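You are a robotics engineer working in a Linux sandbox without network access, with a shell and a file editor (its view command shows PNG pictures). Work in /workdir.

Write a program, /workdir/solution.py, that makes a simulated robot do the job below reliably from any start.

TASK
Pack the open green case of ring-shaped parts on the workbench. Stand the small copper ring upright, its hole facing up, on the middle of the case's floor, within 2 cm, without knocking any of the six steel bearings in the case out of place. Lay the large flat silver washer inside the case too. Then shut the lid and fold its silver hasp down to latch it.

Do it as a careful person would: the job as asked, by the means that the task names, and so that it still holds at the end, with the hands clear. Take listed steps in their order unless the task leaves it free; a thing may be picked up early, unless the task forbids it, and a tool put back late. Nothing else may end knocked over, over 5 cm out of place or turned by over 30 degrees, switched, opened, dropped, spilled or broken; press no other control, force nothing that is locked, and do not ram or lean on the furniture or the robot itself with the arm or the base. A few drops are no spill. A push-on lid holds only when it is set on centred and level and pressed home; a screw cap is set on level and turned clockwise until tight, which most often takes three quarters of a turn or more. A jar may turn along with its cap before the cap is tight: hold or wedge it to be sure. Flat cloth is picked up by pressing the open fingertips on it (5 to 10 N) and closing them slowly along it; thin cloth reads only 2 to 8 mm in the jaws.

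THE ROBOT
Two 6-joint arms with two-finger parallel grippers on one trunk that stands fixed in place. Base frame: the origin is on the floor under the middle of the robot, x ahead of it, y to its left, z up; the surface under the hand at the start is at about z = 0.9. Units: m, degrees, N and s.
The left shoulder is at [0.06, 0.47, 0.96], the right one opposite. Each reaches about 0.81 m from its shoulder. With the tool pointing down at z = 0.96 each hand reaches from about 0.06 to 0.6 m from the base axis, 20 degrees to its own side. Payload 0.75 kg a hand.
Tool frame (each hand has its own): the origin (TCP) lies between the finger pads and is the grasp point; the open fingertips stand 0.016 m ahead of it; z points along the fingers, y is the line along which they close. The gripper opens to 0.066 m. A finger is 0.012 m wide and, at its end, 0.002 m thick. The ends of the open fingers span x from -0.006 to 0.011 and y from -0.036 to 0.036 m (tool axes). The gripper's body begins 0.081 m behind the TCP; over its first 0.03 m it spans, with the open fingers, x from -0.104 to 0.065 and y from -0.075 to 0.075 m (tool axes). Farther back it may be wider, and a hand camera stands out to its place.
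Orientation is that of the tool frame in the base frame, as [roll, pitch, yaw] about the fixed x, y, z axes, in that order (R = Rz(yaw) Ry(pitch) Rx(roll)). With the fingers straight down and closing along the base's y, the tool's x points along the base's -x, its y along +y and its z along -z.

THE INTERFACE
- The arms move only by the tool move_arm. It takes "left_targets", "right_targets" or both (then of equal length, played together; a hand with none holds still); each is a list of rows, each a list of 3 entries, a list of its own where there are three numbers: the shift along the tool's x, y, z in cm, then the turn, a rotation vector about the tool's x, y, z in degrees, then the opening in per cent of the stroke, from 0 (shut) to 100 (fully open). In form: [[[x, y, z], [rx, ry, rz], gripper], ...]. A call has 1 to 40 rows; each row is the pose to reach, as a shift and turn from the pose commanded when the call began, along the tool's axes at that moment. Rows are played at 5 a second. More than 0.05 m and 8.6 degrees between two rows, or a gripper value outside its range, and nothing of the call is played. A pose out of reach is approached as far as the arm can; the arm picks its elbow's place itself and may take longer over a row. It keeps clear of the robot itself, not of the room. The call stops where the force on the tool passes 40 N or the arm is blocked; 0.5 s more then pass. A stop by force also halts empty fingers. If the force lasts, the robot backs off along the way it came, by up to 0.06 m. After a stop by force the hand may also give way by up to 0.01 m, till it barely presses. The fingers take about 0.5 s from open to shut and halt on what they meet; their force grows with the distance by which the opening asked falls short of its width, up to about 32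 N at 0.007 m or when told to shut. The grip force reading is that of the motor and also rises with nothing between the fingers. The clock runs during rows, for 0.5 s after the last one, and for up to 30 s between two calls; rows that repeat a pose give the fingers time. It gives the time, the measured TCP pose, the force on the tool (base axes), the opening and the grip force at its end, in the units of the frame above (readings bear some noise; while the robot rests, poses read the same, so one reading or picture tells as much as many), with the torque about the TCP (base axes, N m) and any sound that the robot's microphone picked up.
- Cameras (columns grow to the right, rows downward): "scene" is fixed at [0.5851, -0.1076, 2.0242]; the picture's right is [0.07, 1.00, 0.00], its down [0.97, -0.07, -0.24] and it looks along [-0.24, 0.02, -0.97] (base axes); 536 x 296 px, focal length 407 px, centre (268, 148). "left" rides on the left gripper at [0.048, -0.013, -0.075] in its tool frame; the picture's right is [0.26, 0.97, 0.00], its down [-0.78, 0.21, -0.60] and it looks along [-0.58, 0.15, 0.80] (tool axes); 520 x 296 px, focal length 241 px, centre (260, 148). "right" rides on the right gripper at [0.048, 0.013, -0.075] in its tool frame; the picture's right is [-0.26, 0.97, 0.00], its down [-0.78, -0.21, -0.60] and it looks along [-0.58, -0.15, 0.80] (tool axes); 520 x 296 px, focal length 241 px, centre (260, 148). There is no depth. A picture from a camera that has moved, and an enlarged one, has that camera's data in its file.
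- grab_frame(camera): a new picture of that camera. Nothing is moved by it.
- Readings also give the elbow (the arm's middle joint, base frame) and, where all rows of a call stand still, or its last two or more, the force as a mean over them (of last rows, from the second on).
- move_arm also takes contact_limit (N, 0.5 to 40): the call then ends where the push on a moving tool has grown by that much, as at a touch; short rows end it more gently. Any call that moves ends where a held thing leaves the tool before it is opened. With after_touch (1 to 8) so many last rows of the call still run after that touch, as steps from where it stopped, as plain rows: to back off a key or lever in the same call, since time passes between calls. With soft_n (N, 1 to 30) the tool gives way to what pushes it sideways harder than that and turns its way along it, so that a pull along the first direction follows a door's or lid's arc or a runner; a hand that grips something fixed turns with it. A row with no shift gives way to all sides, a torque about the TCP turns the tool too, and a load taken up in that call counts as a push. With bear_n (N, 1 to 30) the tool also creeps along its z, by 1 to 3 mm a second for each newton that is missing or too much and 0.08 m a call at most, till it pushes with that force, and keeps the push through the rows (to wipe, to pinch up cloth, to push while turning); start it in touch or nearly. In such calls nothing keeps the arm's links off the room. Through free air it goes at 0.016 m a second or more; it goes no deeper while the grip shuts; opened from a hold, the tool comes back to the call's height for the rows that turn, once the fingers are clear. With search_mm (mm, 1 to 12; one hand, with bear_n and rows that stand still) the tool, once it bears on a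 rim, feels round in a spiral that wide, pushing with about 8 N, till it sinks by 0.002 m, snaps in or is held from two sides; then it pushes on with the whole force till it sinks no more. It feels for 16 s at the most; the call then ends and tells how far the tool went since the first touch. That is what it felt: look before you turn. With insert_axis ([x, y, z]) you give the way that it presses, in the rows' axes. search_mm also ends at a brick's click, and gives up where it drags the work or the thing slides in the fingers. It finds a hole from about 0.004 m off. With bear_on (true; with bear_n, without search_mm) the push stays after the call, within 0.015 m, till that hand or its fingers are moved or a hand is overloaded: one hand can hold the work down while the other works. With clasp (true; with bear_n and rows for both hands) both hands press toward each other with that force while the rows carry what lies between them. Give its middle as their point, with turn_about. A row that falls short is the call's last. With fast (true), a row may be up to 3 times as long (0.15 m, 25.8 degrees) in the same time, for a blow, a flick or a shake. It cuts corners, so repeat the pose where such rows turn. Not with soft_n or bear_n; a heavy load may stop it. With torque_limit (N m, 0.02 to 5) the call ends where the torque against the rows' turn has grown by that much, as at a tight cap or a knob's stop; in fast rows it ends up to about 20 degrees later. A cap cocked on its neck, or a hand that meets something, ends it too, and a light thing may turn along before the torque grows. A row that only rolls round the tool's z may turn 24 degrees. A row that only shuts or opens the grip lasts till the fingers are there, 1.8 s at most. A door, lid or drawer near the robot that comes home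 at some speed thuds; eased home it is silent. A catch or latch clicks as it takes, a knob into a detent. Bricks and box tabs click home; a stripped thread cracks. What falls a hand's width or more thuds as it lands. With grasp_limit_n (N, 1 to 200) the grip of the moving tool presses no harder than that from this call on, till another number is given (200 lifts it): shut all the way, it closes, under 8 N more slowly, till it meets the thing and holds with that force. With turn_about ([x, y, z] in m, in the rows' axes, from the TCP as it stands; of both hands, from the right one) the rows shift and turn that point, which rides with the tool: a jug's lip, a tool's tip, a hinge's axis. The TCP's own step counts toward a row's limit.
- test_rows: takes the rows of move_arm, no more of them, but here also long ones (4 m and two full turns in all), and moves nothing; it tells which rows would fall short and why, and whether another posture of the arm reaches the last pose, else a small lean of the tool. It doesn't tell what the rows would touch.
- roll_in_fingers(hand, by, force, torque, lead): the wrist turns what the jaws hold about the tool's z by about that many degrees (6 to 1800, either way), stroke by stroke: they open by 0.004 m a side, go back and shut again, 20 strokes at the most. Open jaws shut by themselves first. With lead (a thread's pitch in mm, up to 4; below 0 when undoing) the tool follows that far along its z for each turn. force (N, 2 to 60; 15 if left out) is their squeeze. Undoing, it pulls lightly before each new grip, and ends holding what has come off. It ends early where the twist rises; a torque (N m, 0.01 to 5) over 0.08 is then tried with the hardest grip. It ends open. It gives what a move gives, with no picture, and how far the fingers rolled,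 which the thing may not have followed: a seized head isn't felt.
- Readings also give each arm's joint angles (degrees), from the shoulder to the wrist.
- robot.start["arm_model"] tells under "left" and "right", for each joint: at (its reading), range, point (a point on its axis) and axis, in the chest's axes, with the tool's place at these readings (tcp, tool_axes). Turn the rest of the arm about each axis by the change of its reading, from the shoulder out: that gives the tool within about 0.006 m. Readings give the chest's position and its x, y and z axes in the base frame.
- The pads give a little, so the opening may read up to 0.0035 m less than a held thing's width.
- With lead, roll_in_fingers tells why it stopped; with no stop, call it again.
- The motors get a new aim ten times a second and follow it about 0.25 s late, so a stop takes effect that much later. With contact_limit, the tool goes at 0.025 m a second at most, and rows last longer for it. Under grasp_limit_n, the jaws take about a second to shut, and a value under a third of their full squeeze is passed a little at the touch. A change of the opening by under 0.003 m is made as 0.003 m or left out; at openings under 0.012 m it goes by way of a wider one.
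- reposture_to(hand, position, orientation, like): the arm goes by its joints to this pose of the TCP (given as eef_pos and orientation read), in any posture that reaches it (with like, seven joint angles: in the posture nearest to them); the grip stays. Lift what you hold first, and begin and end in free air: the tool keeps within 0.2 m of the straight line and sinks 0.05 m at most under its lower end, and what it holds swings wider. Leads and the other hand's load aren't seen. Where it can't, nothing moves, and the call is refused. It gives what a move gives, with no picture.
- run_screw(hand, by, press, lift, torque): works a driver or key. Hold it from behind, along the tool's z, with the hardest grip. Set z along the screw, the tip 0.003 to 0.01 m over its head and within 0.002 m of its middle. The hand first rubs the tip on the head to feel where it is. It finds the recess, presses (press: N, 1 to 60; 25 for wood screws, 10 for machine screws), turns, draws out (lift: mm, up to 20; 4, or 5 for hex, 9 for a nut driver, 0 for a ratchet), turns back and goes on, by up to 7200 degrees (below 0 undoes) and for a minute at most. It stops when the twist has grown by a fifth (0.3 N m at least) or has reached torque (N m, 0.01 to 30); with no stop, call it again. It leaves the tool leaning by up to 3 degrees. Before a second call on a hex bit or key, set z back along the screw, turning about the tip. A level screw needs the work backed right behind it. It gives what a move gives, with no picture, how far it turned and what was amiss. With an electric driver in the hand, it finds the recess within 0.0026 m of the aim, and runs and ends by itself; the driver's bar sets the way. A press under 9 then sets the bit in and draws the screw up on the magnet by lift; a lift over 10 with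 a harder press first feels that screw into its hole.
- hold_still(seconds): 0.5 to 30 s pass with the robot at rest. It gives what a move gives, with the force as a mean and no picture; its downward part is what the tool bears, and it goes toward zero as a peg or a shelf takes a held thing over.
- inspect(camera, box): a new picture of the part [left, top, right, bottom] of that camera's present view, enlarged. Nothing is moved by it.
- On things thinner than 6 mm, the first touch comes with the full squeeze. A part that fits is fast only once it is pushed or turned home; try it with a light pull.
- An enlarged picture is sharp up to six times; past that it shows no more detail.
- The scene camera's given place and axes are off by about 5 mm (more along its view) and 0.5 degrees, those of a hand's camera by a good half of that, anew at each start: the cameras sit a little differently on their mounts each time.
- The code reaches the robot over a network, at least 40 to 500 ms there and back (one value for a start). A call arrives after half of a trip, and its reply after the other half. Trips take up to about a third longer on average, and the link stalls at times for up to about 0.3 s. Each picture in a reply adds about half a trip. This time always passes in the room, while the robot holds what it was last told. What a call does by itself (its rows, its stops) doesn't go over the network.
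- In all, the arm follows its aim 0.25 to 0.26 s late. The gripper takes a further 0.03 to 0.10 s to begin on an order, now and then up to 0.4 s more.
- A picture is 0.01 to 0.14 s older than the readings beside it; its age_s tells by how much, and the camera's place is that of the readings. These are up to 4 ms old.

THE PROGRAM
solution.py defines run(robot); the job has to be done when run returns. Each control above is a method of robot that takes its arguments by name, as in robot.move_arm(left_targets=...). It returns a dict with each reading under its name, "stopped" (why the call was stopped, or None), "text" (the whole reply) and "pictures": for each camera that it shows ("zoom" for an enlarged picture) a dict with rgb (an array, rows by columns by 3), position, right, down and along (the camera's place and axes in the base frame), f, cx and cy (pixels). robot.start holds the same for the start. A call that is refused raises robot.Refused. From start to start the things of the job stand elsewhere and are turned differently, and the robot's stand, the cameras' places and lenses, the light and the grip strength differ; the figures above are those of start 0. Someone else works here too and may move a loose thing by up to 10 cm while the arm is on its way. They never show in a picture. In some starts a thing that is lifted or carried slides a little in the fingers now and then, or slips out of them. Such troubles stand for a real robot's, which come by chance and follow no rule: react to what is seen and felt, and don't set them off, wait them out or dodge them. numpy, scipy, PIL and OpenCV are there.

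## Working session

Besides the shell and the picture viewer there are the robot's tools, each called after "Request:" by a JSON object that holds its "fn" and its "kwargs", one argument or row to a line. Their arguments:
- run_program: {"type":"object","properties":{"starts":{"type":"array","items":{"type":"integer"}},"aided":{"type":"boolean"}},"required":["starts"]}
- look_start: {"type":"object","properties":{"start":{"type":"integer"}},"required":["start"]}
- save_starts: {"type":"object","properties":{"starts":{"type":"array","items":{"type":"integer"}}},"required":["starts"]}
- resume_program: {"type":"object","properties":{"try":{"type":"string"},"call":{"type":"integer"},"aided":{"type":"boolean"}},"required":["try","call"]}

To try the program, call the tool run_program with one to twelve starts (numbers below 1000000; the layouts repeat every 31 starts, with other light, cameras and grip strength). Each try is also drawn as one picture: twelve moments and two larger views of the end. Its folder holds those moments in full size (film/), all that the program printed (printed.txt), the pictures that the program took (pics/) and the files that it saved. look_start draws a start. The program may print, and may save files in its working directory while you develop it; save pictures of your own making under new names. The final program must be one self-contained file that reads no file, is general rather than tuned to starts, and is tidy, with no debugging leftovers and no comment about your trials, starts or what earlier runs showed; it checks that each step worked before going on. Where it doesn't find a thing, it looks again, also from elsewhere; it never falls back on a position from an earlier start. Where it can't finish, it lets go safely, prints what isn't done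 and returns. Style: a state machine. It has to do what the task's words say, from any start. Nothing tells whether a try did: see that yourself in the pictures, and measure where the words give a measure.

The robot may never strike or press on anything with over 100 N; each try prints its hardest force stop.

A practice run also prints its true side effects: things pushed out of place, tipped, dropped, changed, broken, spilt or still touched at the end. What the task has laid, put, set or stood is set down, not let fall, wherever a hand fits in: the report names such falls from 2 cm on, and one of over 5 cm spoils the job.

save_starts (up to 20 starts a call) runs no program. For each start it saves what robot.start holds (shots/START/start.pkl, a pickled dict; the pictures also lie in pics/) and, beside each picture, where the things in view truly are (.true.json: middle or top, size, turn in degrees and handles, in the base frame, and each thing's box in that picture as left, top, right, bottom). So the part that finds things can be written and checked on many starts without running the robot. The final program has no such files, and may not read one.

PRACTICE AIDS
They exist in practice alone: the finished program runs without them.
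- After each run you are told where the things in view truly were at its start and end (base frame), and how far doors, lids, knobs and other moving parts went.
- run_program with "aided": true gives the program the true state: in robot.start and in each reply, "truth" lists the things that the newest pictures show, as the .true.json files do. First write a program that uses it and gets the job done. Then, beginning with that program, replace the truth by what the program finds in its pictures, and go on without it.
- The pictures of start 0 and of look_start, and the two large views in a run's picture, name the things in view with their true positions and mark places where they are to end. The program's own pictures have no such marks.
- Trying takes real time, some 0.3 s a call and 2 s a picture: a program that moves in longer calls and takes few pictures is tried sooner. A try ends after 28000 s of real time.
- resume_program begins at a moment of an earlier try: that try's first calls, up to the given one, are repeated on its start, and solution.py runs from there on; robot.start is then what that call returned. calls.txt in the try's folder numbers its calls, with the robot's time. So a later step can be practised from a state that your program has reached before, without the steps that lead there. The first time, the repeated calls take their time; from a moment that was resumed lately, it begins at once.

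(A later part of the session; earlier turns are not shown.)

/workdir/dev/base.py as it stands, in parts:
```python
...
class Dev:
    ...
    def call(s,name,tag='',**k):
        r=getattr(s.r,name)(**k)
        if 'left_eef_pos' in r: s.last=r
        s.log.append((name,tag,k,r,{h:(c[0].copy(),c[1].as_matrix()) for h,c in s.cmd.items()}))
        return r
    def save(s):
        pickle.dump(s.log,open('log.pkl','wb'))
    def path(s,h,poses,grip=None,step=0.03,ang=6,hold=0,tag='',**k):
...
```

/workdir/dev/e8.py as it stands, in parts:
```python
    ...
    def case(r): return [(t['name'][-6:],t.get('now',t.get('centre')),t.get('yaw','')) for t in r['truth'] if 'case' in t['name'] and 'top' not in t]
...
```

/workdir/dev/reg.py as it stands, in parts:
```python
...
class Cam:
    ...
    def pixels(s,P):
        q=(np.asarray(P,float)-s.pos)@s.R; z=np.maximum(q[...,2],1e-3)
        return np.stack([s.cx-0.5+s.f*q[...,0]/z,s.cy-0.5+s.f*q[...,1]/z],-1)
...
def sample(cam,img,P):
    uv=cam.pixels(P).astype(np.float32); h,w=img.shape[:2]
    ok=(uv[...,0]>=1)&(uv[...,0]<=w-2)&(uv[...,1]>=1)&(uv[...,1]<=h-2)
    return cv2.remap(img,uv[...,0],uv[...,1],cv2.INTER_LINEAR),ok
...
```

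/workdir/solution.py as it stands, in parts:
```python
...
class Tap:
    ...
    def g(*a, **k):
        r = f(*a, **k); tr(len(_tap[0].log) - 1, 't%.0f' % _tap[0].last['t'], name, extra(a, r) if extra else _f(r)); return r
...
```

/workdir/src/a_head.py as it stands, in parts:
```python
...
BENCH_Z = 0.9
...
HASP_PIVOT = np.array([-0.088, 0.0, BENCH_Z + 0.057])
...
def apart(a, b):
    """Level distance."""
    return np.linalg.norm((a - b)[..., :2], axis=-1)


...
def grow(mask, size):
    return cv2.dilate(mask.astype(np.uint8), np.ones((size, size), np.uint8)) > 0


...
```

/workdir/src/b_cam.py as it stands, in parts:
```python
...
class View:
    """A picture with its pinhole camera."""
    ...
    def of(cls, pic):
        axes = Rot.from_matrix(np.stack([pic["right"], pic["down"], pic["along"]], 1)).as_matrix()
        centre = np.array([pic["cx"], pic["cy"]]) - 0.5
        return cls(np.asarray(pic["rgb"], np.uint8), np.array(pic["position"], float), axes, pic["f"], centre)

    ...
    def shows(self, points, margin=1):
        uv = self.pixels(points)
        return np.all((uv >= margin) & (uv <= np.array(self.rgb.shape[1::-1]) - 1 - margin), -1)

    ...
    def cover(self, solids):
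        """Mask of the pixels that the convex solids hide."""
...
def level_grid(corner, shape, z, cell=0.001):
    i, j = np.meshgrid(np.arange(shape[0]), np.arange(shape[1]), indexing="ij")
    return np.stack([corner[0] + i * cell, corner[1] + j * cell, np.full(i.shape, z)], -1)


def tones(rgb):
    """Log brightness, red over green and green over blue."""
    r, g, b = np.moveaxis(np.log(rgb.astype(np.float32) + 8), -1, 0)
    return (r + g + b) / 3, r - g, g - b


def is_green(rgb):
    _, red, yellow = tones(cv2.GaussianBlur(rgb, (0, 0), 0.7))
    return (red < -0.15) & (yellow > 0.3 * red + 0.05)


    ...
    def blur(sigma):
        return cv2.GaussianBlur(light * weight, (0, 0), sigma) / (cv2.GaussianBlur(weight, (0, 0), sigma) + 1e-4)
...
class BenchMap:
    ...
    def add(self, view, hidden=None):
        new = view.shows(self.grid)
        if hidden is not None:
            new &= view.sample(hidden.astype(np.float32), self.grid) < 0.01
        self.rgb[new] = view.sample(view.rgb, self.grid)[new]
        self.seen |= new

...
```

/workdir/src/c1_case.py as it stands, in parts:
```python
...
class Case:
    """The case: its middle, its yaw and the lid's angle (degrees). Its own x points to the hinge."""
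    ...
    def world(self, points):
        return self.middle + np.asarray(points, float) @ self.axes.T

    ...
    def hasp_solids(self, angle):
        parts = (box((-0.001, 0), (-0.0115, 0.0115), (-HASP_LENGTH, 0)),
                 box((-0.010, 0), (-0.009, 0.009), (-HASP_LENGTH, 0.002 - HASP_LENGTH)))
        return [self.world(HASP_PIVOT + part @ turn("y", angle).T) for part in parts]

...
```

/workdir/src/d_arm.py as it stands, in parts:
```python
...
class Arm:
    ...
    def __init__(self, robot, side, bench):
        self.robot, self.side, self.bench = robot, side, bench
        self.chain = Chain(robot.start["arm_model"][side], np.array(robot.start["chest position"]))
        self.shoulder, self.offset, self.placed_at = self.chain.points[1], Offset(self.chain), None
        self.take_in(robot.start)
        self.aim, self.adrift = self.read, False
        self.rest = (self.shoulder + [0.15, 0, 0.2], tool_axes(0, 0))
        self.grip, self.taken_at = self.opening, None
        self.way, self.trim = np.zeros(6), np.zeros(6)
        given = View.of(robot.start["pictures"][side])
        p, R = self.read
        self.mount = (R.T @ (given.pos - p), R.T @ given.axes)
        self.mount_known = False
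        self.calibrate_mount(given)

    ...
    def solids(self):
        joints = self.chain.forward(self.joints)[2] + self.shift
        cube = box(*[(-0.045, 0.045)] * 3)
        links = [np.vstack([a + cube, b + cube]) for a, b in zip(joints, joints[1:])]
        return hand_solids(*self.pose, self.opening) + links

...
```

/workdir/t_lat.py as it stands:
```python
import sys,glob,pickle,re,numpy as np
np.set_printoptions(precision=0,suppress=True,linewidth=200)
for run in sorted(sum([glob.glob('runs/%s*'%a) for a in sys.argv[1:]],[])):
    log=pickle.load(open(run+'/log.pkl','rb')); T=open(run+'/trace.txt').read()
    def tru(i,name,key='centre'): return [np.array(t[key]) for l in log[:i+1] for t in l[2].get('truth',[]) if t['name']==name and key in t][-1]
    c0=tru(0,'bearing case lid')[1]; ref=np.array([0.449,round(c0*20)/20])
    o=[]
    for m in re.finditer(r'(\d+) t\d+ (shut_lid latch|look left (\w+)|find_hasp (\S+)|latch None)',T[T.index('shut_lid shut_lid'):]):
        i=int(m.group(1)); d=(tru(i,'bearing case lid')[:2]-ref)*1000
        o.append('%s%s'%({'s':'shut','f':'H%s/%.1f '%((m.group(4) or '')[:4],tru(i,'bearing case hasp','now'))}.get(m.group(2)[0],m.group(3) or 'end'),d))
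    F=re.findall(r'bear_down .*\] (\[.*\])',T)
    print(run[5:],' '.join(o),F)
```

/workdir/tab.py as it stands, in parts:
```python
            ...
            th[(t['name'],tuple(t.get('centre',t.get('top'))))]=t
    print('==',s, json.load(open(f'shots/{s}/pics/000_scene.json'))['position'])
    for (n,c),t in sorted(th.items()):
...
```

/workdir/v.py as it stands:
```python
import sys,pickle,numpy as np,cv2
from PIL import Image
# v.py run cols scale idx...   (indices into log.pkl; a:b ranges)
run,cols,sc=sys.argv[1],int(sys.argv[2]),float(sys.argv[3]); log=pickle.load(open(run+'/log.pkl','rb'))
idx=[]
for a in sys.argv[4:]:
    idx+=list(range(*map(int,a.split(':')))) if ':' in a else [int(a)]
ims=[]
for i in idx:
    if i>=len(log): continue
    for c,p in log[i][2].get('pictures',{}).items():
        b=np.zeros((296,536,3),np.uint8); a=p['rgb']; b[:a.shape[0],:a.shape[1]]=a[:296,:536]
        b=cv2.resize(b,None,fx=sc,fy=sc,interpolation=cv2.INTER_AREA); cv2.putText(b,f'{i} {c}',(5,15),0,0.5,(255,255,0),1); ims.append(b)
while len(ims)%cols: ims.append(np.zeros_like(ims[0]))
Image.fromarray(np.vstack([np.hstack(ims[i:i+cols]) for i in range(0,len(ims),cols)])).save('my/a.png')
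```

```bash
cd /workdir && python sm.py 036; python t_lat.py 036_start1001; grep -v " move \|look \|set_grip\|find_case\|sightings" runs/036_start10010/trace.txt | cut -c1-170 | sed -n 14,150p
```

```text
036_start1001 t385 plans 2 slip 0 miss 0 stops 0 nolook 1 moved 0 lid 1 strokes 12 R 3,2 z913 t0 W 0,47 z906 t0 bear 2 case [ 34. -11. -15.] hasp -0.0 | Not done (it did not work in several tries): latch the hasp
036_start10010 t526 plans 11 slip 0 miss 1 stops 0 nolook 0 moved 27 lid 0 strokes 0 R 4,1 z913 t0 W 13,266 z901 t0 bear 0 case [0. 0. 0.] hasp 80.0 | Not done (it did not work in several tries): lay the washer in the case, shut the lid, latch the hasp
036_start1001 shut[-2. -1.] True[-1. -1.] True[-1.  0.] H6.98/-0.0 [-1.  0.] True[-1.  0.] True[-1.  0.] H6.54/-0.0 [-1.  0.] True[-1.  0.] True[ 1. -1.] H6.28/-0.0 [ 1. -1.] True[ 1. -1.] True[ 8. -5.] HNone/-0.0 [ 8. -5.] shut[ 9. -4.] True[10. -1.] True[10. -1.] HNone/-0.0 [10. -1.] True[10. -1.] True[13.  0.] HNone/-0.0 [13.  0.] True[13.  0.] True[14.  0.] HNone/-0.0 [14.  0.] True[14.  0.] True[21. -4.] HNone/-0.0 [21. -4.] shut[20. -4.] True[20. -4.] True[21. -4.] HNone/-0.0 [21. -4.] True[21. -4.] True[22. -4.] HNone/-0.0 [22. -4.] True[22. -4.] True[28. -7.] HNone/-0.0 [28. -7.] True[28. -7.] True[ 37. -12.] HNone/-0.0 [ 37. -12.] shut[ 34. -11.] ['[11.4, 11.8, 22.5]', '[9.2, 7.3, 27.4]', '[11.1, 9.3, 22.7]']
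   = truth 32 copper ferrule ([454, 50, 969], '', 0)
32 t39 carry True
   = truth 33 copper ferrule ([453, 50, 924], '', 0)
   = truth 34 copper ferrule ([454, 52, 913], '', 0)
35 t45 set_down True
37 t52 place_ring place_ring
39 t52 place_ring place_washer
41 t52 plan Plan(0.6 left [345  10] [270  10] [449.4 174.5 445.6  92.5 905. ])
   = truth 50 fender washer ([381, 401, 901], '', 0)
50 t64 take True
   = truth 51 fender washer ([380, 399, 966], '', 1)
   = truth 52 fender washer ([452, 182, 967], '', 1)
53 t69 case_has_moved True
   = truth 54 fender washer ([208, 475, 1143], '', 11)
   = truth 56 fender washer ([452, 182, 968], '', 1)
57 t77 case_has_moved True
   = truth 58 fender washer ([209, 475, 1144], '', 11)
   = truth 59 fender washer ([209, 476, 1144], '', 11)
   = truth 60 fender washer ([451, 182, 967], '', 1)
   = truth 61 fender washer ([451, 182, 968], '', 1)
61 t86 case_has_moved True
   = truth 62 fender washer ([207, 473, 1144], '', 11)
63 t90 carry False
   = truth 64 fender washer ([380, 398, 969], '', 0)
   = truth 65 fender washer ([384, 400, 901], '', 0)
68 t102 place_washer place_washer
70 t102 plan Plan(0.6 left [345  10] [270  10] [449.5 174.5 445.8  92.5 905. ])
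   = truth 73 fender washer ([413, 362, 901], '', 0)
   = truth 74 fender washer ([430, 341, 901], '', 0)
74 t107 take False
   = truth 75 fender washer ([442, 325, 901], '', 0)
76 t112 place_washer place_washer
84 t112 plan Plan(0.6 left [345  10] [270  10] [449.6 174.4 445.8  92.4 905. ])
   = truth 92 fender washer ([442, 323, 901], '', 0)
92 t127 take True
   = truth 93 fender washer ([441, 322, 965], '', 1)
   = truth 94 fender washer ([450, 181, 967], '', 1)
95 t133 case_has_moved True
   = truth 96 fender washer ([207, 475, 1142], '', 11)
   = truth 97 fender washer ([207, 475, 1143], '', 11)
   = truth 98 fender washer ([451, 183, 968], '', 1)
99 t141 case_has_moved True
   = truth 100 fender washer ([208, 475, 1144], '', 11)
   = truth 102 fender washer ([451, 183, 969], '', 1)
   = truth 103 fender washer ([451, 183, 968], '', 1)
103 t149 case_has_moved True
   = truth 104 fender washer ([208, 474, 1144], '', 11)
105 t154 carry False
   = truth 106 fender washer ([441, 324, 970], '', 0)
   = truth 107 fender washer ([444, 323, 901], '', 0)
110 t166 place_washer place_washer
112 t166 plan Plan(0.6 left [345  10] [270  10] [449.5 174.5 445.7  92.5 905. ])
   = truth 120 fender washer ([445, 324, 901], '', 0)
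120 t178 take True
   = truth 121 fender washer ([445, 324, 965], '', 1)
   = truth 122 fender washer ([452, 182, 967], '', 1)
123 t183 case_has_moved True
   = truth 124 fender washer ([209, 477, 1144], '', 10)
   = truth 126 fender washer ([452, 182, 968], '', 1)
127 t192 case_has_moved True
   = truth 128 fender washer ([207, 476, 1143], '', 10)
   = truth 130 fender washer ([451, 182, 968], '', 1)
131 t200 case_has_moved True
   = truth 132 fender washer ([208, 474, 1144], '', 10)
   = truth 133 fender washer ([207, 474, 1144], '', 10)
133 t204 carry False
   = truth 134 fender washer ([444, 324, 970], '', 0)
   = truth 135 fender washer ([448, 323, 901], '', 0)
138 t217 place_washer place_washer
140 t217 plan Plan(0.6 left [330  10] [270  10] [449.5 174.5 445.7  92.5 905. ])
   = truth 150 fender washer ([454, 321, 901], '', 0)
150 t230 take True
   = truth 151 fender washer ([453, 321, 967], '', 0)
   = truth 152 fender washer ([452, 176, 969], '', 0)
153 t236 case_has_moved True
   = truth 154 fender washer ([214, 473, 1140], '', 10)
   = truth 155 fender washer ([213, 474, 1140], '', 10)
   = truth 156 fender washer ([450, 175, 968], '', 0)
157 t244 case_has_moved True
   = truth 158 fender washer ([215, 474, 1140], '', 10)
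   = truth 160 fender washer ([450, 175, 970], '', 0)
161 t252 case_has_moved True
   = truth 162 fender washer ([216, 475, 1142], '', 10)
163 t256 carry False
   = truth 164 fender washer ([452, 320, 970], '', 0)
   = truth 165 fender washer ([455, 320, 901], '', 1)
   = truth 166 fender washer ([455, 320, 901], '', 0)
168 t270 place_washer place_washer
170 t270 plan Plan(0.6 left [315  10] [270  10] [449.6 174.4 445.7  92.4 905. ])
   = truth 178 fender washer ([459, 317, 901], '', 0)
178 t281 take True
   = truth 179 fender washer ([458, 318, 968], '', 0)
   = truth 180 fender washer ([450, 177, 971], '', 0)
181 t286 case_has_moved True
   = truth 182 fender washer ([212, 474, 1140], '', 11)
   = truth 184 fender washer ([449, 176, 969], '', 0)
   = truth 185 fender washer ([450, 176, 969], '', 0)
185 t294 case_has_moved True
   = truth 186 fender washer ([212, 475, 1141], '', 10)
   = truth 188 fender washer ([449, 177, 968], '', 1)
189 t303 case_has_moved True
   = truth 190 fender washer ([212, 474, 1143], '', 10)
   = truth 191 fender washer ([212, 475, 1143], '', 10)
191 t307 carry False
   = truth 192 fender washer ([458, 317, 972], '', 0)
   = truth 193 fender washer ([458, 318, 902], '', 1)
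   = truth 194 fender washer ([458, 318, 901], '', 0)
196 t320 place_washer place_washer
198 t320 plan Plan(0.6 left [315  10] [270  10] [449.5 174.5 445.7  92.5 905. ])
   = truth 206 fender washer ([460, 318, 901], '', 0)
206 t332 take True
   = truth 207 fender washer ([460, 319, 967], '', 0)
   = truth 208 fender washer ([451, 180, 968], '', 0)
209 t336 case_has_moved True
   = truth 210 fender washer ([207, 475, 1142], '', 11)
   = truth 212 fender washer ([448, 180, 969], '', 1)
213 t345 case_has_moved True
   = truth 214 fender washer ([208, 475, 1143], '', 11)
   = truth 216 fender washer ([449, 181, 970], '', 0)
217 t353 case_has_moved True
   = truth 218 fender washer ([208, 477, 1142], '', 11)
219 t357 carry False
   = truth 220 fender washer ([460, 318, 972], '', 0)
   = truth 221 fender washer ([460, 319, 902], '', 0)
   = truth 222 fender washer ([460, 318, 901], '', 0)
224 t371 place_washer place_washer
226 t371 plan Plan(0.6 left [315  10] [270  10] [449.4 174.5 445.6  92.5 905. ])
234 t383 take True
   = truth 235 fender washer ([460, 319, 968], '', 0)
   = truth 236 fender washer ([450, 182, 970], '', 0)
237 t388 case_has_moved True
   = truth 238 fender washer ([207, 472, 1144], '', 10)
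   = truth 240 fender washer ([451, 182, 969], '', 0)
241 t396 case_has_moved True
   = truth 242 fender washer ([208, 474, 1144], '', 10)
   = truth 244 fender washer ([450, 182, 969], '', 1)
245 t405 case_has_moved TrueTraceback (most recent call last):
  File "/workdir/t_lat.py", line 8, in <module>
    for m in re.finditer(r'(\d+) t\d+ (shut_lid latch|look left (\w+)|find_hasp (\S+)|latch None)',T[T.index('shut_lid shut_lid'):]):
                                                                                                     ~~~~~~~^^^^^^^^^^^^^^^^^^^^^
ValueError: substring not found
```

```bash
cd /workdir && cat ld.py; cat > t_mv.py <<'E'
from ld import *
import pickle,sys
from PIL import Image
log=pickle.load(open('runs/036_start10010/log.pkl','rb'))
ims=[]
for i in (40-1,53):
    print(i,log[i][0],log[i][1])
    v=View.of(log[i][2]['pictures']['zoom']); g=is_green(v.rgb)
    o=v.rgb.copy(); o[g]=(255,0,255)
    ims.append(np.hstack([v.rgb,o]))
Image.fromarray(np.vstack(ims)).save('my/b.png')
E
python t_mv.py; grep "find_hasp" runs/036_start1001/trace.txt; python v.py runs/036_start1001 2 1.1 $(grep find_hasp runs/036_start1001/trace.txt | head -6 | cut -d' ' -f1)
```

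```text
import pickle,glob,json,time,sys
from PIL import Image
for f in sorted(glob.glob('/workdir/src/[a-e]*.py')): exec(compile(open(f).read(),f,'exec'))
np.set_printoptions(precision=1,suppress=True,linewidth=170)
39 inspect {'camera': 'scene', 'box': [227, 179, 316, 228]}
53 inspect {'camera': 'scene', 'box': [122, 124, 420, 288]}
94 t133 find_hasp 6.982533750812033
102 t150 find_hasp 6.540964603755629
110 t167 find_hasp 6.289540476573437
120 t187 find_hasp None
138 t225 find_hasp None
146 t242 find_hasp None
154 t260 find_hasp None
162 t279 find_hasp None
181 t317 find_hasp None
189 t334 find_hasp None
198 t353 find_hasp None
206 t372 find_hasp None
```

View /workdir/my/b.png

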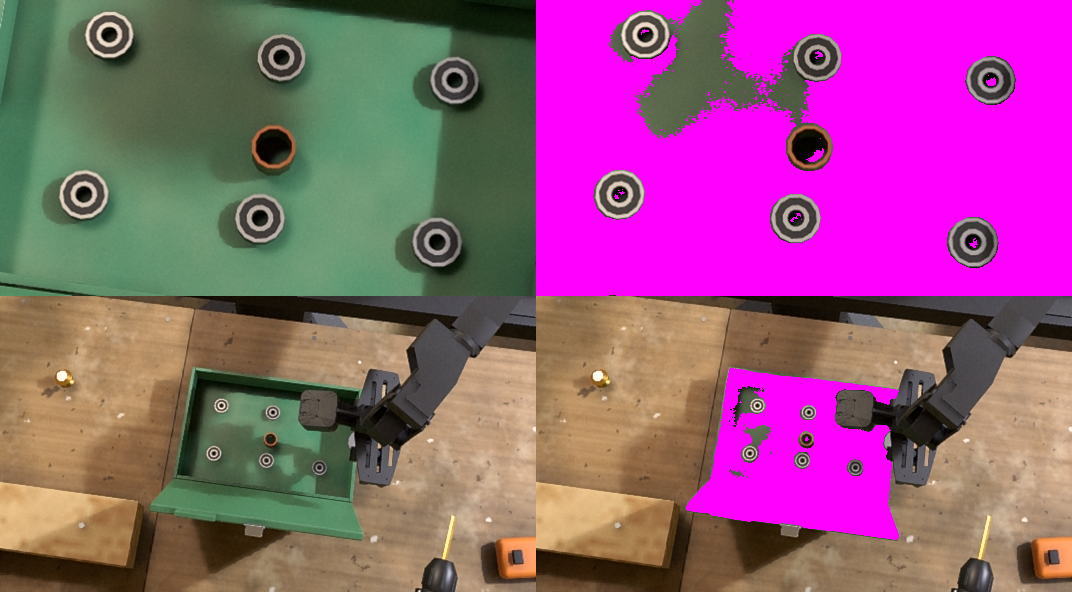

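View /workdir/my/a.png

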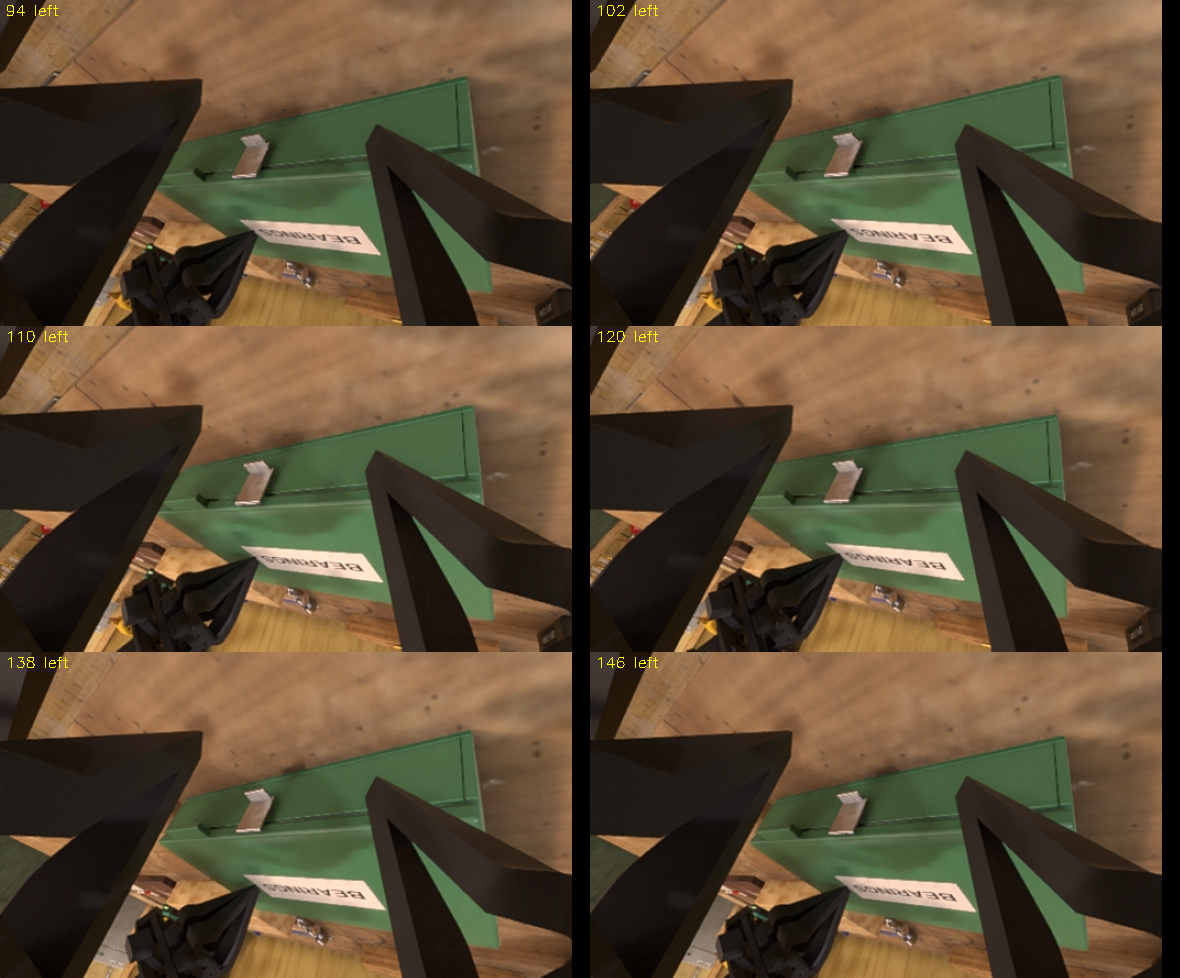

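```bash
cd /workdir && nproc && ls runs/*/log.pkl | wc -l && cat > replay_hasp.py <<'E'
import sys,glob,pickle,os,io,contextlib,numpy as np
from multiprocessing import Pool
class End(BaseException): pass
class Refused(Exception): pass
class Fake:
    def __init__(s,log): s.log=log; s.i=0; s.start=log[0][2]; s.Refused=Refused
    def __getattr__(s,name):
        def f(**k):
            s.i+=1
            if s.i>=len(s.log) or s.log[s.i][0]!=name: raise End()
            r=s.log[s.i][2]
            if 'refused' in r: raise Refused(r['refused'])
            return r
        return f
def one(run):
    out='hasp/%s.pkl'%os.path.basename(run)
    if os.path.exists(out): return
    src=open(run+'/solution.py').read()
    if 'def find_hasp' not in src: return
    log=pickle.load(open(run+'/log.pkl','rb'))
    head,tail=src.split('# ---- development only')
    extra=tail.split("write('\\n'.join(_T) + '\\n')")[1]
    import types; m=types.ModuleType('m'); sys.modules['m']=m; g=m.__dict__; exec(head+extra,g)
    fake=Fake(log); got=[]; f0=g['find_hasp']
    def fh(view,hidden,case):
        r=f0(view,hidden,case)
        tr=[t['now'] for l in log[:fake.i+1] for t in l[2].get('truth',[]) if t['name']=='bearing case hasp']
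        got.append(dict(run=os.path.basename(run),i=fake.i,view=(view.rgb,view.pos,view.axes,view.f,view.centre),hidden=hidden,case=(*case.middle[:2],case.yaw),old=r,true=tr[-1] if tr else None)); return r
    g['find_hasp']=fh
    try:
        with contextlib.redirect_stdout(io.StringIO()): g['run'](fake)
    except End: pass
    pickle.dump(got,open(out,'wb')); print(run,fake.i,len(log),len(got),flush=True)
if __name__=='__main__':
    os.makedirs('hasp',exist_ok=True)
    runs=sorted(os.path.dirname(p) for a in sys.argv[1:] for p in glob.glob('runs/%s*/log.pkl'%a))
    with Pool(os.cpu_count()) as p: p.map(one,runs,1)
E
OMP_NUM_THREADS=1 OPENBLAS_NUM_THREADS=1 timeout 570 python replay_hasp.py 028 029 03 | tail -70
```

```text
2
105
runs/029_start11 48 49 1
runs/029_start26 47 48 1
runs/029_start27 52 53 1
runs/029_start29 49 50 1
runs/030_start11 64 65 3
runs/030_start27 52 53 1
runs/030_start29 49 50 1
runs/030_start30 57 58 2
runs/031_start155 127 128 2
runs/031_start156 122 123 2
runs/031_start157 96 97 1
runs/031_start158 114 115 1
runs/031_start160 111 112 1
runs/031_start159 153 154 1
runs/031_start161 119 120 2
runs/031_start162 109 110 1
runs/031_start163 96 97 1
runs/031_start164 134 135 1
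runs/031_start165 96 97 1
runs/031_start185 165 166 6
runs/032_start166 125 126 2
runs/032_start168 95 96 1
runs/032_start167 158 159 2
runs/032_start169 108 109 1
runs/032_start170 109 110 1
runs/032_start171 171 172 2
runs/032_start172 117 118 2
runs/032_start174 117 118 1
runs/032_start173 134 135 1
runs/032_start175 94 95 1
runs/032_start176 121 122 1
runs/032_start185 122 123 2
runs/033_start1 150 151 2
runs/033_start13 140 141 1
runs/033_start14 157 158 1
runs/033_start20 135 136 1
runs/034_start1 68 69 3
runs/033_start3 156 157 1
runs/034_start12 71 72 3
runs/034_start185 64 65 2
runs/034_start27 63 64 2
runs/034_start29 62 63 2
runs/036_start1001 212 213 12
runs/036_start10010 308 309 0multiprocessing.pool.RemoteTraceback: 
"""
Traceback (most recent call last):
  File "/workdir/replay_hasp.py", line 31, in one
    with contextlib.redirect_stdout(io.StringIO()): g['run'](fake)
                                                    ~~~~~~~~^^^^^^
  File "<string>", line 1449, in run
  File "<string>", line 1035, in run
  File "<string>", line 1464, in _exp
  File "<string>", line 1456, in _state
TypeError: 'function' object is not subscriptable
"""

The above exception was the direct cause of the following exception:

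Traceback (most recent call last):
  File "/workdir/replay_hasp.py", line 37, in <module>
    with Pool(os.cpu_count()) as p: p.map(one,runs,1)
                                    ~~~~~^^^^^^^^^^^^
TypeError: 'function' object is not subscriptable
```

```bash
cd /workdir && cat > t_hs.py <<'E'
from ld import *
D=[d for f in sorted(glob.glob('hasp/*.pkl')) for d in pickle.load(open(f,'rb'))]
for d in D: d['V']=View(*d['view']); d['C']=Case(*d['case'])
def crop(d,img,half=32,k=4):
    u,v=d['V'].pixels(d['C'].world(HASP_PIVOT+[0,0,-0.015])).round().astype(int)
    c=np.pad(img,((half,half),(half,half),(0,0)))[v:v+2*half,u:u+2*half]
    return cv2.resize(c,None,fx=k,fy=k,interpolation=cv2.INTER_NEAREST)
if __name__=='__main__':
    pick=[d for d in D if (d['run'][4:],d['i']) in [('start1001',94),('start1001',120),('start1001',138)]]+[d for d in D if d['run'] in('032_start185','032_start168','031_start162')][:5:2]
    rows=[]
    for d in pick:
        v=d['V']; light,red,yellow=tones(v.rgb); green=is_green(v.rgb)
        reach=grow(v.cover(d['C'].hasp_solids(0)),41)&~d['hidden']
        metal=~green&(light>np.median(light[reach&green])-0.3)
        g=lambda x,a,b:np.repeat((np.clip((x-a)/(b-a),0,1)*255).astype(np.uint8)[...,None],3,2)
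        o=v.rgb.copy(); o[metal]=(o[metal]*0.5+(127,0,127))
        rows.append(np.hstack([crop(d,x,k=3) for x in (v.rgb,o,g(red,-0.6,0.4),g(yellow,-0.2,0.6),g(light,3,5.5),g(np.log(v.rgb[...,2]+8.),3,5.5))]))
        print(d['run'],d['i'],d['old'],d['true'],np.percentile(red[reach&green],[10,50,90]).round(2).tolist())
    Image.fromarray(np.vstack(rows)).save('my/a.png')
E
python t_hs.py
```

```text
036_start1001 94 6.982533750812033 -0.0 [-0.27, -0.21, -0.17]
036_start1001 120 None -0.0 [-0.26, -0.21, -0.17]
036_start1001 138 None -0.0 [-0.27, -0.21, -0.16]
031_start162 105 -2.915326590736869 -0.0 [-0.54, -0.48, -0.4]
032_start185 110 3.807534788005521 -0.0 [-0.43, -0.34, -0.24]
```

View /workdir/my/a.png

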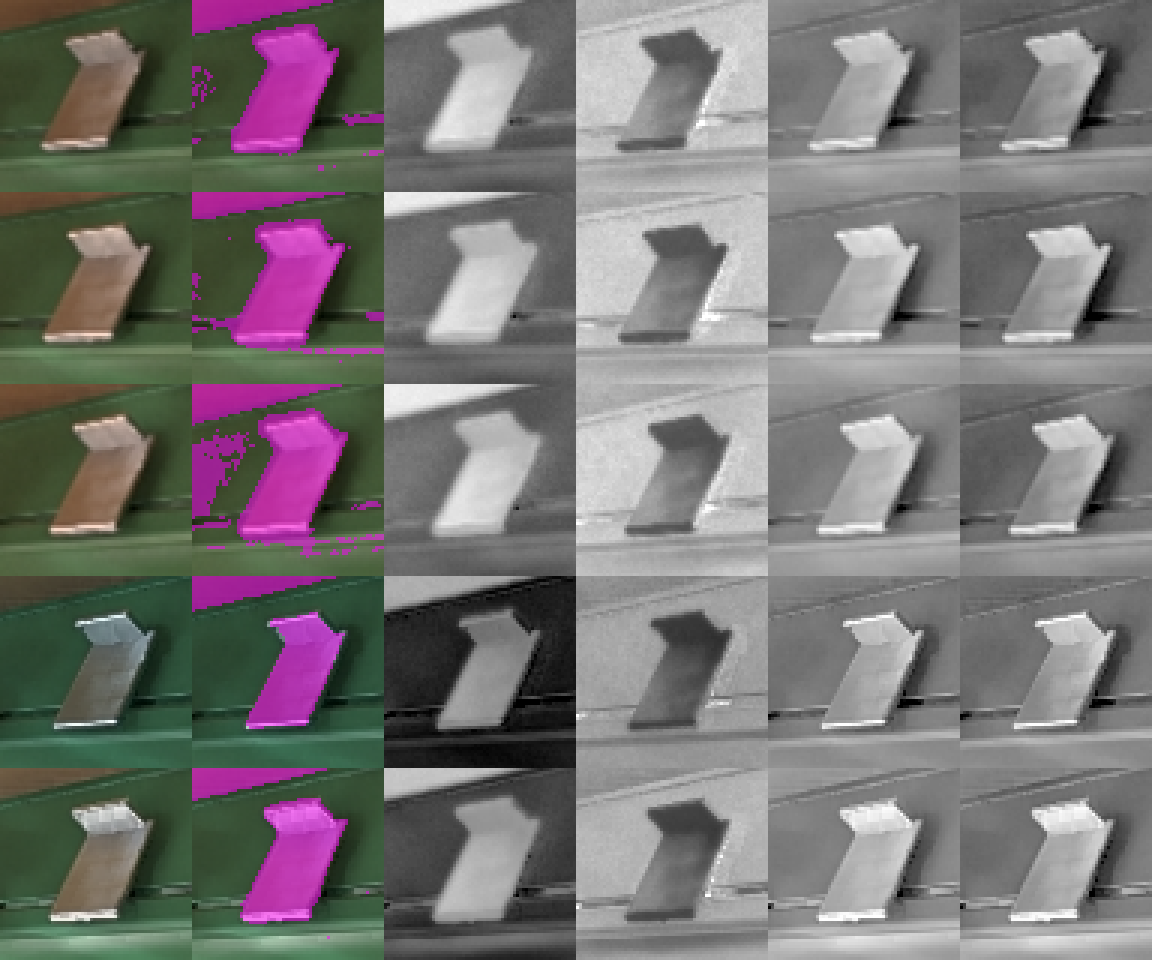

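```bash
cd /workdir && ls shots/5 shots/5/pics; cat > t_gr.py <<'E'
from ld import *
import os
rows=[]
def stats(name,pic,truth):
    v=View.of(pic); c=[t for t in truth if t['name']=='bearing case'][0]; p=c.get('top') or c['centre']
    C=Case(p[0],p[1],0,110); m=v.cover(C.solids()); m=cv2.erode(m.astype(np.uint8),np.ones((9,9),np.uint8))>0
    light,red,yellow=tones(cv2.GaussianBlur(v.rgb,(0,0),0.7))
    grid=level_grid((0.27,-0.45),(25,90),BENCH_Z,0.01); ok=v.shows(grid)&(apart(grid,C.middle)>0.19)
    wr=np.median(v.sample(red,grid)[ok]); wy=np.median(v.sample(yellow,grid)[ok])
    rows.append((name,wr,wy,*np.percentile(red[m],[10,50,85]),np.median(yellow[m]),is_green(v.rgb)[m].mean(),np.percentile(v.sample(red,grid)[ok],3)))
for d in sorted(glob.glob('shots/*'),key=lambda s:int(s[6:])):
    s=pickle.load(open(d+'/start.pkl','rb'))
    f=glob.glob(d+'/**/*scene.true.json',recursive=True)[0]; t=json.load(open(f)); t=t if isinstance(t,list) else t['things']
    stats(d,s['pictures']['scene'],t)
for r in ('036_start1001','036_start10010'):
    log=pickle.load(open('runs/%s/log.pkl'%r,'rb')); stats(r,log[0][2]['pictures']['scene'],log[0][2]['truth'])
A=np.array([r[1:] for r in rows]); np.set_printoptions(precision=2)
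print('wood red, wood yellow, case red 10/50/85, case yellow, green share, wood red p3'); print(np.percentile(A,[0,5,50,95,100],axis=0))
for i in np.argsort(A[:,6])[:10]: print(rows[i][0],A[i])
print(rows[-2][0],A[-2]);print(rows[-1][0],A[-1])
print('case-wood',np.percentile(A[:,3]-A[:,0],[0,5,50,95,100]),np.percentile(A[:,4]-A[:,0],[0,5,50,95,100]),np.percentile(A[:,7]-A[:,0],[0,5,50,95,100]))
E
python t_gr.py
```

```text
shots/5:
pics
start.pkl

shots/5/pics:
000_left.json
000_left.png
000_left.true.json
000_right.json
000_right.png
000_right.true.json
000_scene.json
000_scene.png
000_scene.true.json
wood red, wood yellow, case red 10/50/85, case yellow, green share, wood red p3
[[ 0.01  0.12 -0.69 -0.6  -0.45  0.18  0.86 -0.63]
 [ 0.05  0.15 -0.62 -0.55 -0.42  0.21  0.96  0.01]
 [ 0.1   0.23 -0.57 -0.49 -0.36  0.25  0.98  0.05]
 [ 0.15  0.3  -0.52 -0.41 -0.27  0.32  0.99  0.1 ]
 [ 0.21  0.35 -0.43 -0.3  -0.16  0.36  1.    0.15]]
036_start10010 [ 0.21  0.3  -0.43 -0.3  -0.16  0.31  0.86  0.15]
shots/1 [ 0.07  0.17 -0.6  -0.48 -0.35  0.19  0.93  0.03]
shots/11 [ 0.14  0.26 -0.51 -0.38 -0.27  0.33  0.95  0.1 ]
shots/90 [ 0.07  0.22 -0.6  -0.41 -0.26  0.18  0.95  0.02]
shots/83 [ 0.1   0.24 -0.57 -0.44 -0.31  0.24  0.96  0.05]
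shots/15 [ 0.16  0.26 -0.51 -0.41 -0.28  0.27  0.96  0.1 ]
shots/70 [ 0.15  0.26 -0.54 -0.42 -0.27  0.26  0.96  0.09]
shots/62 [ 0.15  0.32 -0.52 -0.39 -0.26  0.33  0.96  0.1 ]
shots/46 [ 0.15  0.35 -0.52 -0.41 -0.27  0.36  0.96  0.09]
shots/54 [ 0.12  0.27 -0.55 -0.42 -0.27  0.25  0.96  0.06]
036_start1001 [ 0.12  0.25 -0.57 -0.46 -0.32  0.27  0.97  0.07]
036_start10010 [ 0.21  0.3  -0.43 -0.3  -0.16  0.31  0.86  0.15]
case-wood [-0.68 -0.65 -0.59 -0.51 -0.48] [-0.56 -0.51 -0.46 -0.37 -0.33] [-0.68 -0.07 -0.05 -0.04 -0.03]
```

```bash
cd /workdir && cat > t_gr2.py <<'E'
from t_hs import *
np.set_printoptions(precision=2)
grid=level_grid((0.27,-0.55),(30,115),BENCH_Z,0.01)
def wood(pic):
    v=View.of(pic); T=[v.sample(t,grid) for t in tones(cv2.GaussianBlur(v.rgb,(0,0),1))]
    ok=v.shows(grid); ok&=(T[0]>np.percentile(T[0][ok],30))&(T[1]>-0.1)
    return np.median(T[1][ok]),np.median(T[2][ok]),ok.sum()
A=[]
for d in sorted(glob.glob('shots/*')):
    s=pickle.load(open(d+'/start.pkl','rb')); A.append([wood(s['pictures'][c]) for c in('scene','left','right')])
A=np.array(A); print(np.percentile(A.reshape(len(A),-1),[0,5,50,95,100],axis=0))
B=[];seen=set()
for d in D:
    if d['run'] in seen: continue
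    seen.add(d['run']); log=pickle.load(open('runs/%s/log.pkl'%d['run'],'rb')); w=wood(log[0][2]['pictures']['left'])
    v=d['V']; light,red,yellow=tones(v.rgb); reach=grow(v.cover(d['C'].hasp_solids(0)),31)&~d['hidden']
    B.append((w[0],w[1],np.percentile(red[reach],30),np.percentile(red[reach],85),np.median(red[:40,250:400])))
    if '1001' in d['run'] or '162' in d['run']: print(d['run'],np.array(B[-1]))
B=np.array(B); print(np.percentile(B,[0,50,100],axis=0)); print('wall sd',B[:,2].std(),'after',(B[:,2]-B[:,0]).std(),np.percentile(B[:,2]-B[:,0],[0,50,100]),'wood near-far',np.percentile(B[:,4]-B[:,0],[0,50,100]))
E
python t_gr2.py
```

```text
[[   0.01    0.09 1668.      0.      0.12  756.      0.06    0.22  702.  ]
 [   0.05    0.13 1772.      0.05    0.14  764.      0.08    0.24  728.5 ]
 [   0.09    0.2  2277.      0.09    0.19  818.      0.12    0.29  740.  ]
 [   0.15    0.26 2409.      0.13    0.23  829.5     0.17    0.33  745.  ]
 [   0.16    0.31 2415.      0.14    0.24  831.      0.23    0.35  747.  ]]
031_start162 [ 0.04  0.18 -0.49 -0.    0.03]
036_start1001 [ 0.29  0.31 -0.21  0.23  0.29]
[[ 0.04  0.14 -0.49 -0.08  0.03]
 [ 0.1   0.19 -0.41  0.05  0.1 ]
 [ 0.29  0.31 -0.21  0.23  0.29]]
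wall sd 0.048559893 after 0.018449213 [-0.55 -0.5  -0.47] wood near-far [-0.02 -0.    0.  ]
```

Request:
{"fn": "save_starts", "kwargs": {
  "starts": [1002,1517,2345,3777,5120,6543,8191,9999,14142,17320,22360,27182,31415,44721,57721,66260,73205,86602,91093,99991]
}}

```text
shots/1002: start.pkl, pics/000_scene.true.json, pics/000_right.true.json, pics/000_left.true.json
shots/1517: start.pkl, pics/000_scene.true.json, pics/000_right.true.json, pics/000_left.true.json
shots/2345: start.pkl, pics/000_scene.true.json, pics/000_right.true.json, pics/000_left.true.json
shots/3777: start.pkl, pics/000_scene.true.json, pics/000_right.true.json, pics/000_left.true.json
shots/5120: start.pkl, pics/000_scene.true.json, pics/000_right.true.json, pics/000_left.true.json
shots/6543: start.pkl, pics/000_scene.true.json, pics/000_right.true.json, pics/000_left.true.json
shots/8191: start.pkl, pics/000_scene.true.json, pics/000_right.true.json, pics/000_left.true.json
shots/9999: start.pkl, pics/000_scene.true.json, pics/000_right.true.json, pics/000_left.true.json
shots/14142: start.pkl, pics/000_scene.true.json, pics/000_right.true.json, pics/000_left.true.json
shots/17320: start.pkl, pics/000_scene.true.json, pics/000_right.true.json, pics/000_left.true.json
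shots/22360: start.pkl, pics/000_scene.true.json, pics/000_right.true.json, pics/000_left.true.json
shots/27182: start.pkl, pics/000_scene.true.json, pics/000_right.true.json, pics/000_left.true.json
shots/31415: start.pkl, pics/000_scene.true.json, pics/000_right.true.json, pics/000_left.true.json
shots/44721: start.pkl, pics/000_scene.true.json, pics/000_right.true.json, pics/000_left.true.json
shots/57721: start.pkl, pics/000_scene.true.json, pics/000_right.true.json, pics/000_left.true.json
shots/66260: start.pkl, pics/000_scene.true.json, pics/000_right.true.json, pics/000_left.true.json
shots/73205: start.pkl, pics/000_scene.true.json, pics/000_right.true.json, pics/000_left.true.json
shots/86602: start.pkl, pics/000_scene.true.json, pics/000_right.true.json, pics/000_left.true.json
shots/91093: start.pkl, pics/000_scene.true.json, pics/000_right.true.json, pics/000_left.true.json
shots/99991: start.pkl, pics/000_scene.true.json, pics/000_right.true.json, pics/000_left.true.json
```

Request:
{"fn": "save_starts", "kwargs": {
  "starts": [100003,123456,161803,199999,234567,271828,314159,345678,400009,456789,500029,567890,602214,654321,700001,765432,800011,876543,900007,987654]
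}}

```text
shots/100003: start.pkl, pics/000_scene.true.json, pics/000_right.true.json, pics/000_left.true.json
shots/123456: start.pkl, pics/000_scene.true.json, pics/000_right.true.json, pics/000_left.true.json
shots/161803: start.pkl, pics/000_scene.true.json, pics/000_right.true.json, pics/000_left.true.json
shots/199999: start.pkl, pics/000_scene.true.json, pics/000_right.true.json, pics/000_left.true.json
shots/234567: start.pkl, pics/000_scene.true.json, pics/000_right.true.json, pics/000_left.true.json
shots/271828: start.pkl, pics/000_scene.true.json, pics/000_right.true.json, pics/000_left.true.json
shots/314159: start.pkl, pics/000_scene.true.json, pics/000_right.true.json, pics/000_left.true.json
shots/345678: start.pkl, pics/000_scene.true.json, pics/000_right.true.json, pics/000_left.true.json
shots/400009: start.pkl, pics/000_scene.true.json, pics/000_right.true.json, pics/000_left.true.json
shots/456789: start.pkl, pics/000_scene.true.json, pics/000_right.true.json, pics/000_left.true.json
shots/500029: start.pkl, pics/000_scene.true.json, pics/000_right.true.json, pics/000_left.true.json
shots/567890: start.pkl, pics/000_scene.true.json, pics/000_right.true.json, pics/000_left.true.json
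shots/602214: start.pkl, pics/000_scene.true.json, pics/000_right.true.json, pics/000_left.true.json
shots/654321: start.pkl, pics/000_scene.true.json, pics/000_right.true.json, pics/000_left.true.json
shots/700001: start.pkl, pics/000_scene.true.json, pics/000_right.true.json, pics/000_left.true.json
shots/765432: start.pkl, pics/000_scene.true.json, pics/000_right.true.json, pics/000_left.true.json
shots/800011: start.pkl, pics/000_scene.true.json, pics/000_right.true.json, pics/000_left.true.json
shots/876543: start.pkl, pics/000_scene.true.json, pics/000_right.true.json, pics/000_left.true.json
shots/900007: start.pkl, pics/000_scene.true.json, pics/000_right.true.json, pics/000_left.true.json
shots/987654: start.pkl, pics/000_scene.true.json, pics/000_right.true.json, pics/000_left.true.json
```

Request:
{"fn": "save_starts", "kwargs": {
  "starts": [201,243,287,333,379,411,468,502,555,603,649,688,731,777,812,859,903,941,972,999]
}}

```text
shots/201: start.pkl, pics/000_scene.true.json, pics/000_right.true.json, pics/000_left.true.json
shots/243: start.pkl, pics/000_scene.true.json, pics/000_right.true.json, pics/000_left.true.json
shots/287: start.pkl, pics/000_scene.true.json, pics/000_right.true.json, pics/000_left.true.json
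shots/333: start.pkl, pics/000_scene.true.json, pics/000_right.true.json, pics/000_left.true.json
shots/379: start.pkl, pics/000_scene.true.json, pics/000_right.true.json, pics/000_left.true.json
shots/411: start.pkl, pics/000_scene.true.json, pics/000_right.true.json, pics/000_left.true.json
shots/468: start.pkl, pics/000_scene.true.json, pics/000_right.true.json, pics/000_left.true.json
shots/502: start.pkl, pics/000_scene.true.json, pics/000_right.true.json, pics/000_left.true.json
shots/555: start.pkl, pics/000_scene.true.json, pics/000_right.true.json, pics/000_left.true.json
shots/603: start.pkl, pics/000_scene.true.json, pics/000_right.true.json, pics/000_left.true.json
shots/649: start.pkl, pics/000_scene.true.json, pics/000_right.true.json, pics/000_left.true.json
shots/688: start.pkl, pics/000_scene.true.json, pics/000_right.true.json, pics/000_left.true.json
shots/731: start.pkl, pics/000_scene.true.json, pics/000_right.true.json, pics/000_left.true.json
shots/777: start.pkl, pics/000_scene.true.json, pics/000_right.true.json, pics/000_left.true.json
shots/812: start.pkl, pics/000_scene.true.json, pics/000_right.true.json, pics/000_left.true.json
shots/859: start.pkl, pics/000_scene.true.json, pics/000_right.true.json, pics/000_left.true.json
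shots/903: start.pkl, pics/000_scene.true.json, pics/000_right.true.json, pics/000_left.true.json
shots/941: start.pkl, pics/000_scene.true.json, pics/000_right.true.json, pics/000_left.true.json
shots/972: start.pkl, pics/000_scene.true.json, pics/000_right.true.json, pics/000_left.true.json
shots/999: start.pkl, pics/000_scene.true.json, pics/000_right.true.json, pics/000_left.true.json
```

```bash
cd /workdir && cat > t_var.py <<'E'
from ld import *
np.set_printoptions(precision=2)
grid=level_grid((0.27,-0.55),(30,115),BENCH_Z,0.01)
def wood(pic):
    v=View.of(pic); T=[v.sample(t,grid) for t in tones(cv2.GaussianBlur(v.rgb,(0,0),1))]
    ok=v.shows(grid); ok&=(T[0]>np.percentile(T[0][ok],30))&(T[1]>-0.1)
    g=v.rgb[...,1].astype(np.float32); noise=np.median(np.abs(g-cv2.blur(g,(3,3))))
    return np.median(T[1][ok]),np.median(T[2][ok]),np.median(T[0][ok]),noise
A=[];N=[];P=[];ims={}
for d in sorted(glob.glob('shots/*'),key=lambda s:int(s[6:])):
    s=pickle.load(open(d+'/start.pkl','rb')); N.append(int(d[6:])); A.append([wood(s['pictures'][c]) for c in('scene','left','right')])
    p=s['pictures']['scene']; P.append([*p['position'],p['f'],s['pictures']['left']['f'],*s['chest position'],*s['left_eef_pos']]); ims[N[-1]]=s['pictures']
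A=np.array(A);N=np.array(N);P=np.array(P)
for nm,m in(('0-90',N<100),('200-999',(N>100)&(N<1000)),('1e3-1e5',(N>=1000)&(N<1e5)),('>1e5',N>=1e5)):
    print(nm); print(np.percentile(A[m].reshape(m.sum(),-1),[0,50,100],axis=0)); print(np.percentile(P[m],[0,100],axis=0))
dev=np.abs((A-np.median(A,0))/A.std(0))[:,:,:3].max(2)
idx=np.dstack(np.unravel_index(np.argsort(-dev.ravel()),dev.shape))[0][:12]
out=[]
for i,c in idx:
    c_=('scene','left','right')[c]; b=np.zeros((296,536,3),np.uint8); a=ims[N[i]][c_]['rgb']; b[:,:a.shape[1]]=a; b=cv2.resize(b,None,fx=.7,fy=.7); cv2.putText(b,'%d %s'%(N[i],c_),(5,15),0,.5,(255,255,0),1); out.append(b); print(N[i],c_,A[i,c])
Image.fromarray(np.vstack([np.hstack(out[i:i+3]) for i in range(0,12,3)])).save('my/a.png')
E
python t_var.py
```

```text
0-90
[[0.01 0.09 4.42 0.89 0.   0.12 4.4  0.67 0.06 0.22 4.66 0.56]
 [0.09 0.2  4.93 1.67 0.09 0.19 4.95 1.11 0.12 0.29 4.87 1.  ]
 [0.16 0.31 5.24 2.89 0.14 0.24 5.19 1.78 0.23 0.35 5.27 1.78]]
[[ -0.16  -0.89   1.37 334.   240.9   -0.    -0.     0.96   0.3    0.47   1.16]
 [  0.73   0.35   2.11 406.6  240.9    0.     0.     0.96   0.3    0.47   1.16]]
200-999
[[0.05 0.12 4.77 1.   0.04 0.14 4.73 0.67 0.07 0.24 4.72 0.67]
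 [0.08 0.19 4.97 1.89 0.09 0.19 4.93 1.11 0.13 0.29 4.91 1.11]
 [0.14 0.27 5.16 2.22 0.17 0.25 5.18 1.56 0.16 0.33 5.09 1.67]]
[[  0.04  -0.6    1.8  334.5  240.9   -0.    -0.     0.96   0.3    0.47   1.16]
 [  0.66   0.19   2.1  406.6  240.9    0.     0.     0.96   0.3    0.47   1.16]]
1e3-1e5
[[ 0.03  0.05  4.78  1.33 -0.03  0.1   4.81  0.67  0.03  0.24  4.76  0.56]
 [ 0.08  0.19  4.96  1.78  0.09  0.18  4.98  1.11  0.12  0.28  4.9   1.  ]
 [ 0.14  0.24  5.24  2.33  0.13  0.23  5.1   1.67  0.16  0.32  5.22  1.89]]
[[ -0.07  -0.89   1.38 337.4  240.9   -0.    -0.     0.96   0.3    0.47   1.16]
 [  0.67   0.2    2.07 406.6  240.9    0.     0.     0.96   0.3    0.47   1.16]]
>1e5
[[0.05 0.1  4.84 1.11 0.04 0.13 4.79 0.67 0.09 0.24 4.76 0.56]
 [0.1  0.19 4.99 1.83 0.08 0.18 4.96 1.17 0.12 0.29 4.95 0.94]
 [0.15 0.27 5.14 2.56 0.15 0.25 5.21 1.78 0.22 0.38 5.23 1.56]]
[[  0.03  -1.21   1.4  312.7  240.9   -0.    -0.     0.96   0.3    0.47   1.16]
 [  0.64   0.86   2.1  406.6  240.9    0.     0.     0.96   0.3    0.47   1.16]]
51 left [0.05 0.19 4.4  1.  ]
80 scene [0.15 0.21 4.42 1.11]
44721 left [-0.03  0.1   5.01  1.67]
79 right [0.23 0.32 5.07 1.  ]
654321 right [0.22 0.38 4.96 1.44]
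73205 scene [0.05 0.05 5.24 1.89]
41 right [0.09 0.27 5.27 1.11]
60 left [0.   0.16 4.86 1.56]
27182 right [0.03 0.24 5.   0.89]
199999 right [0.16 0.33 5.23 1.  ]
40 right [0.14 0.28 5.23 1.33]
46 scene [0.14 0.31 4.97 1.56]
```

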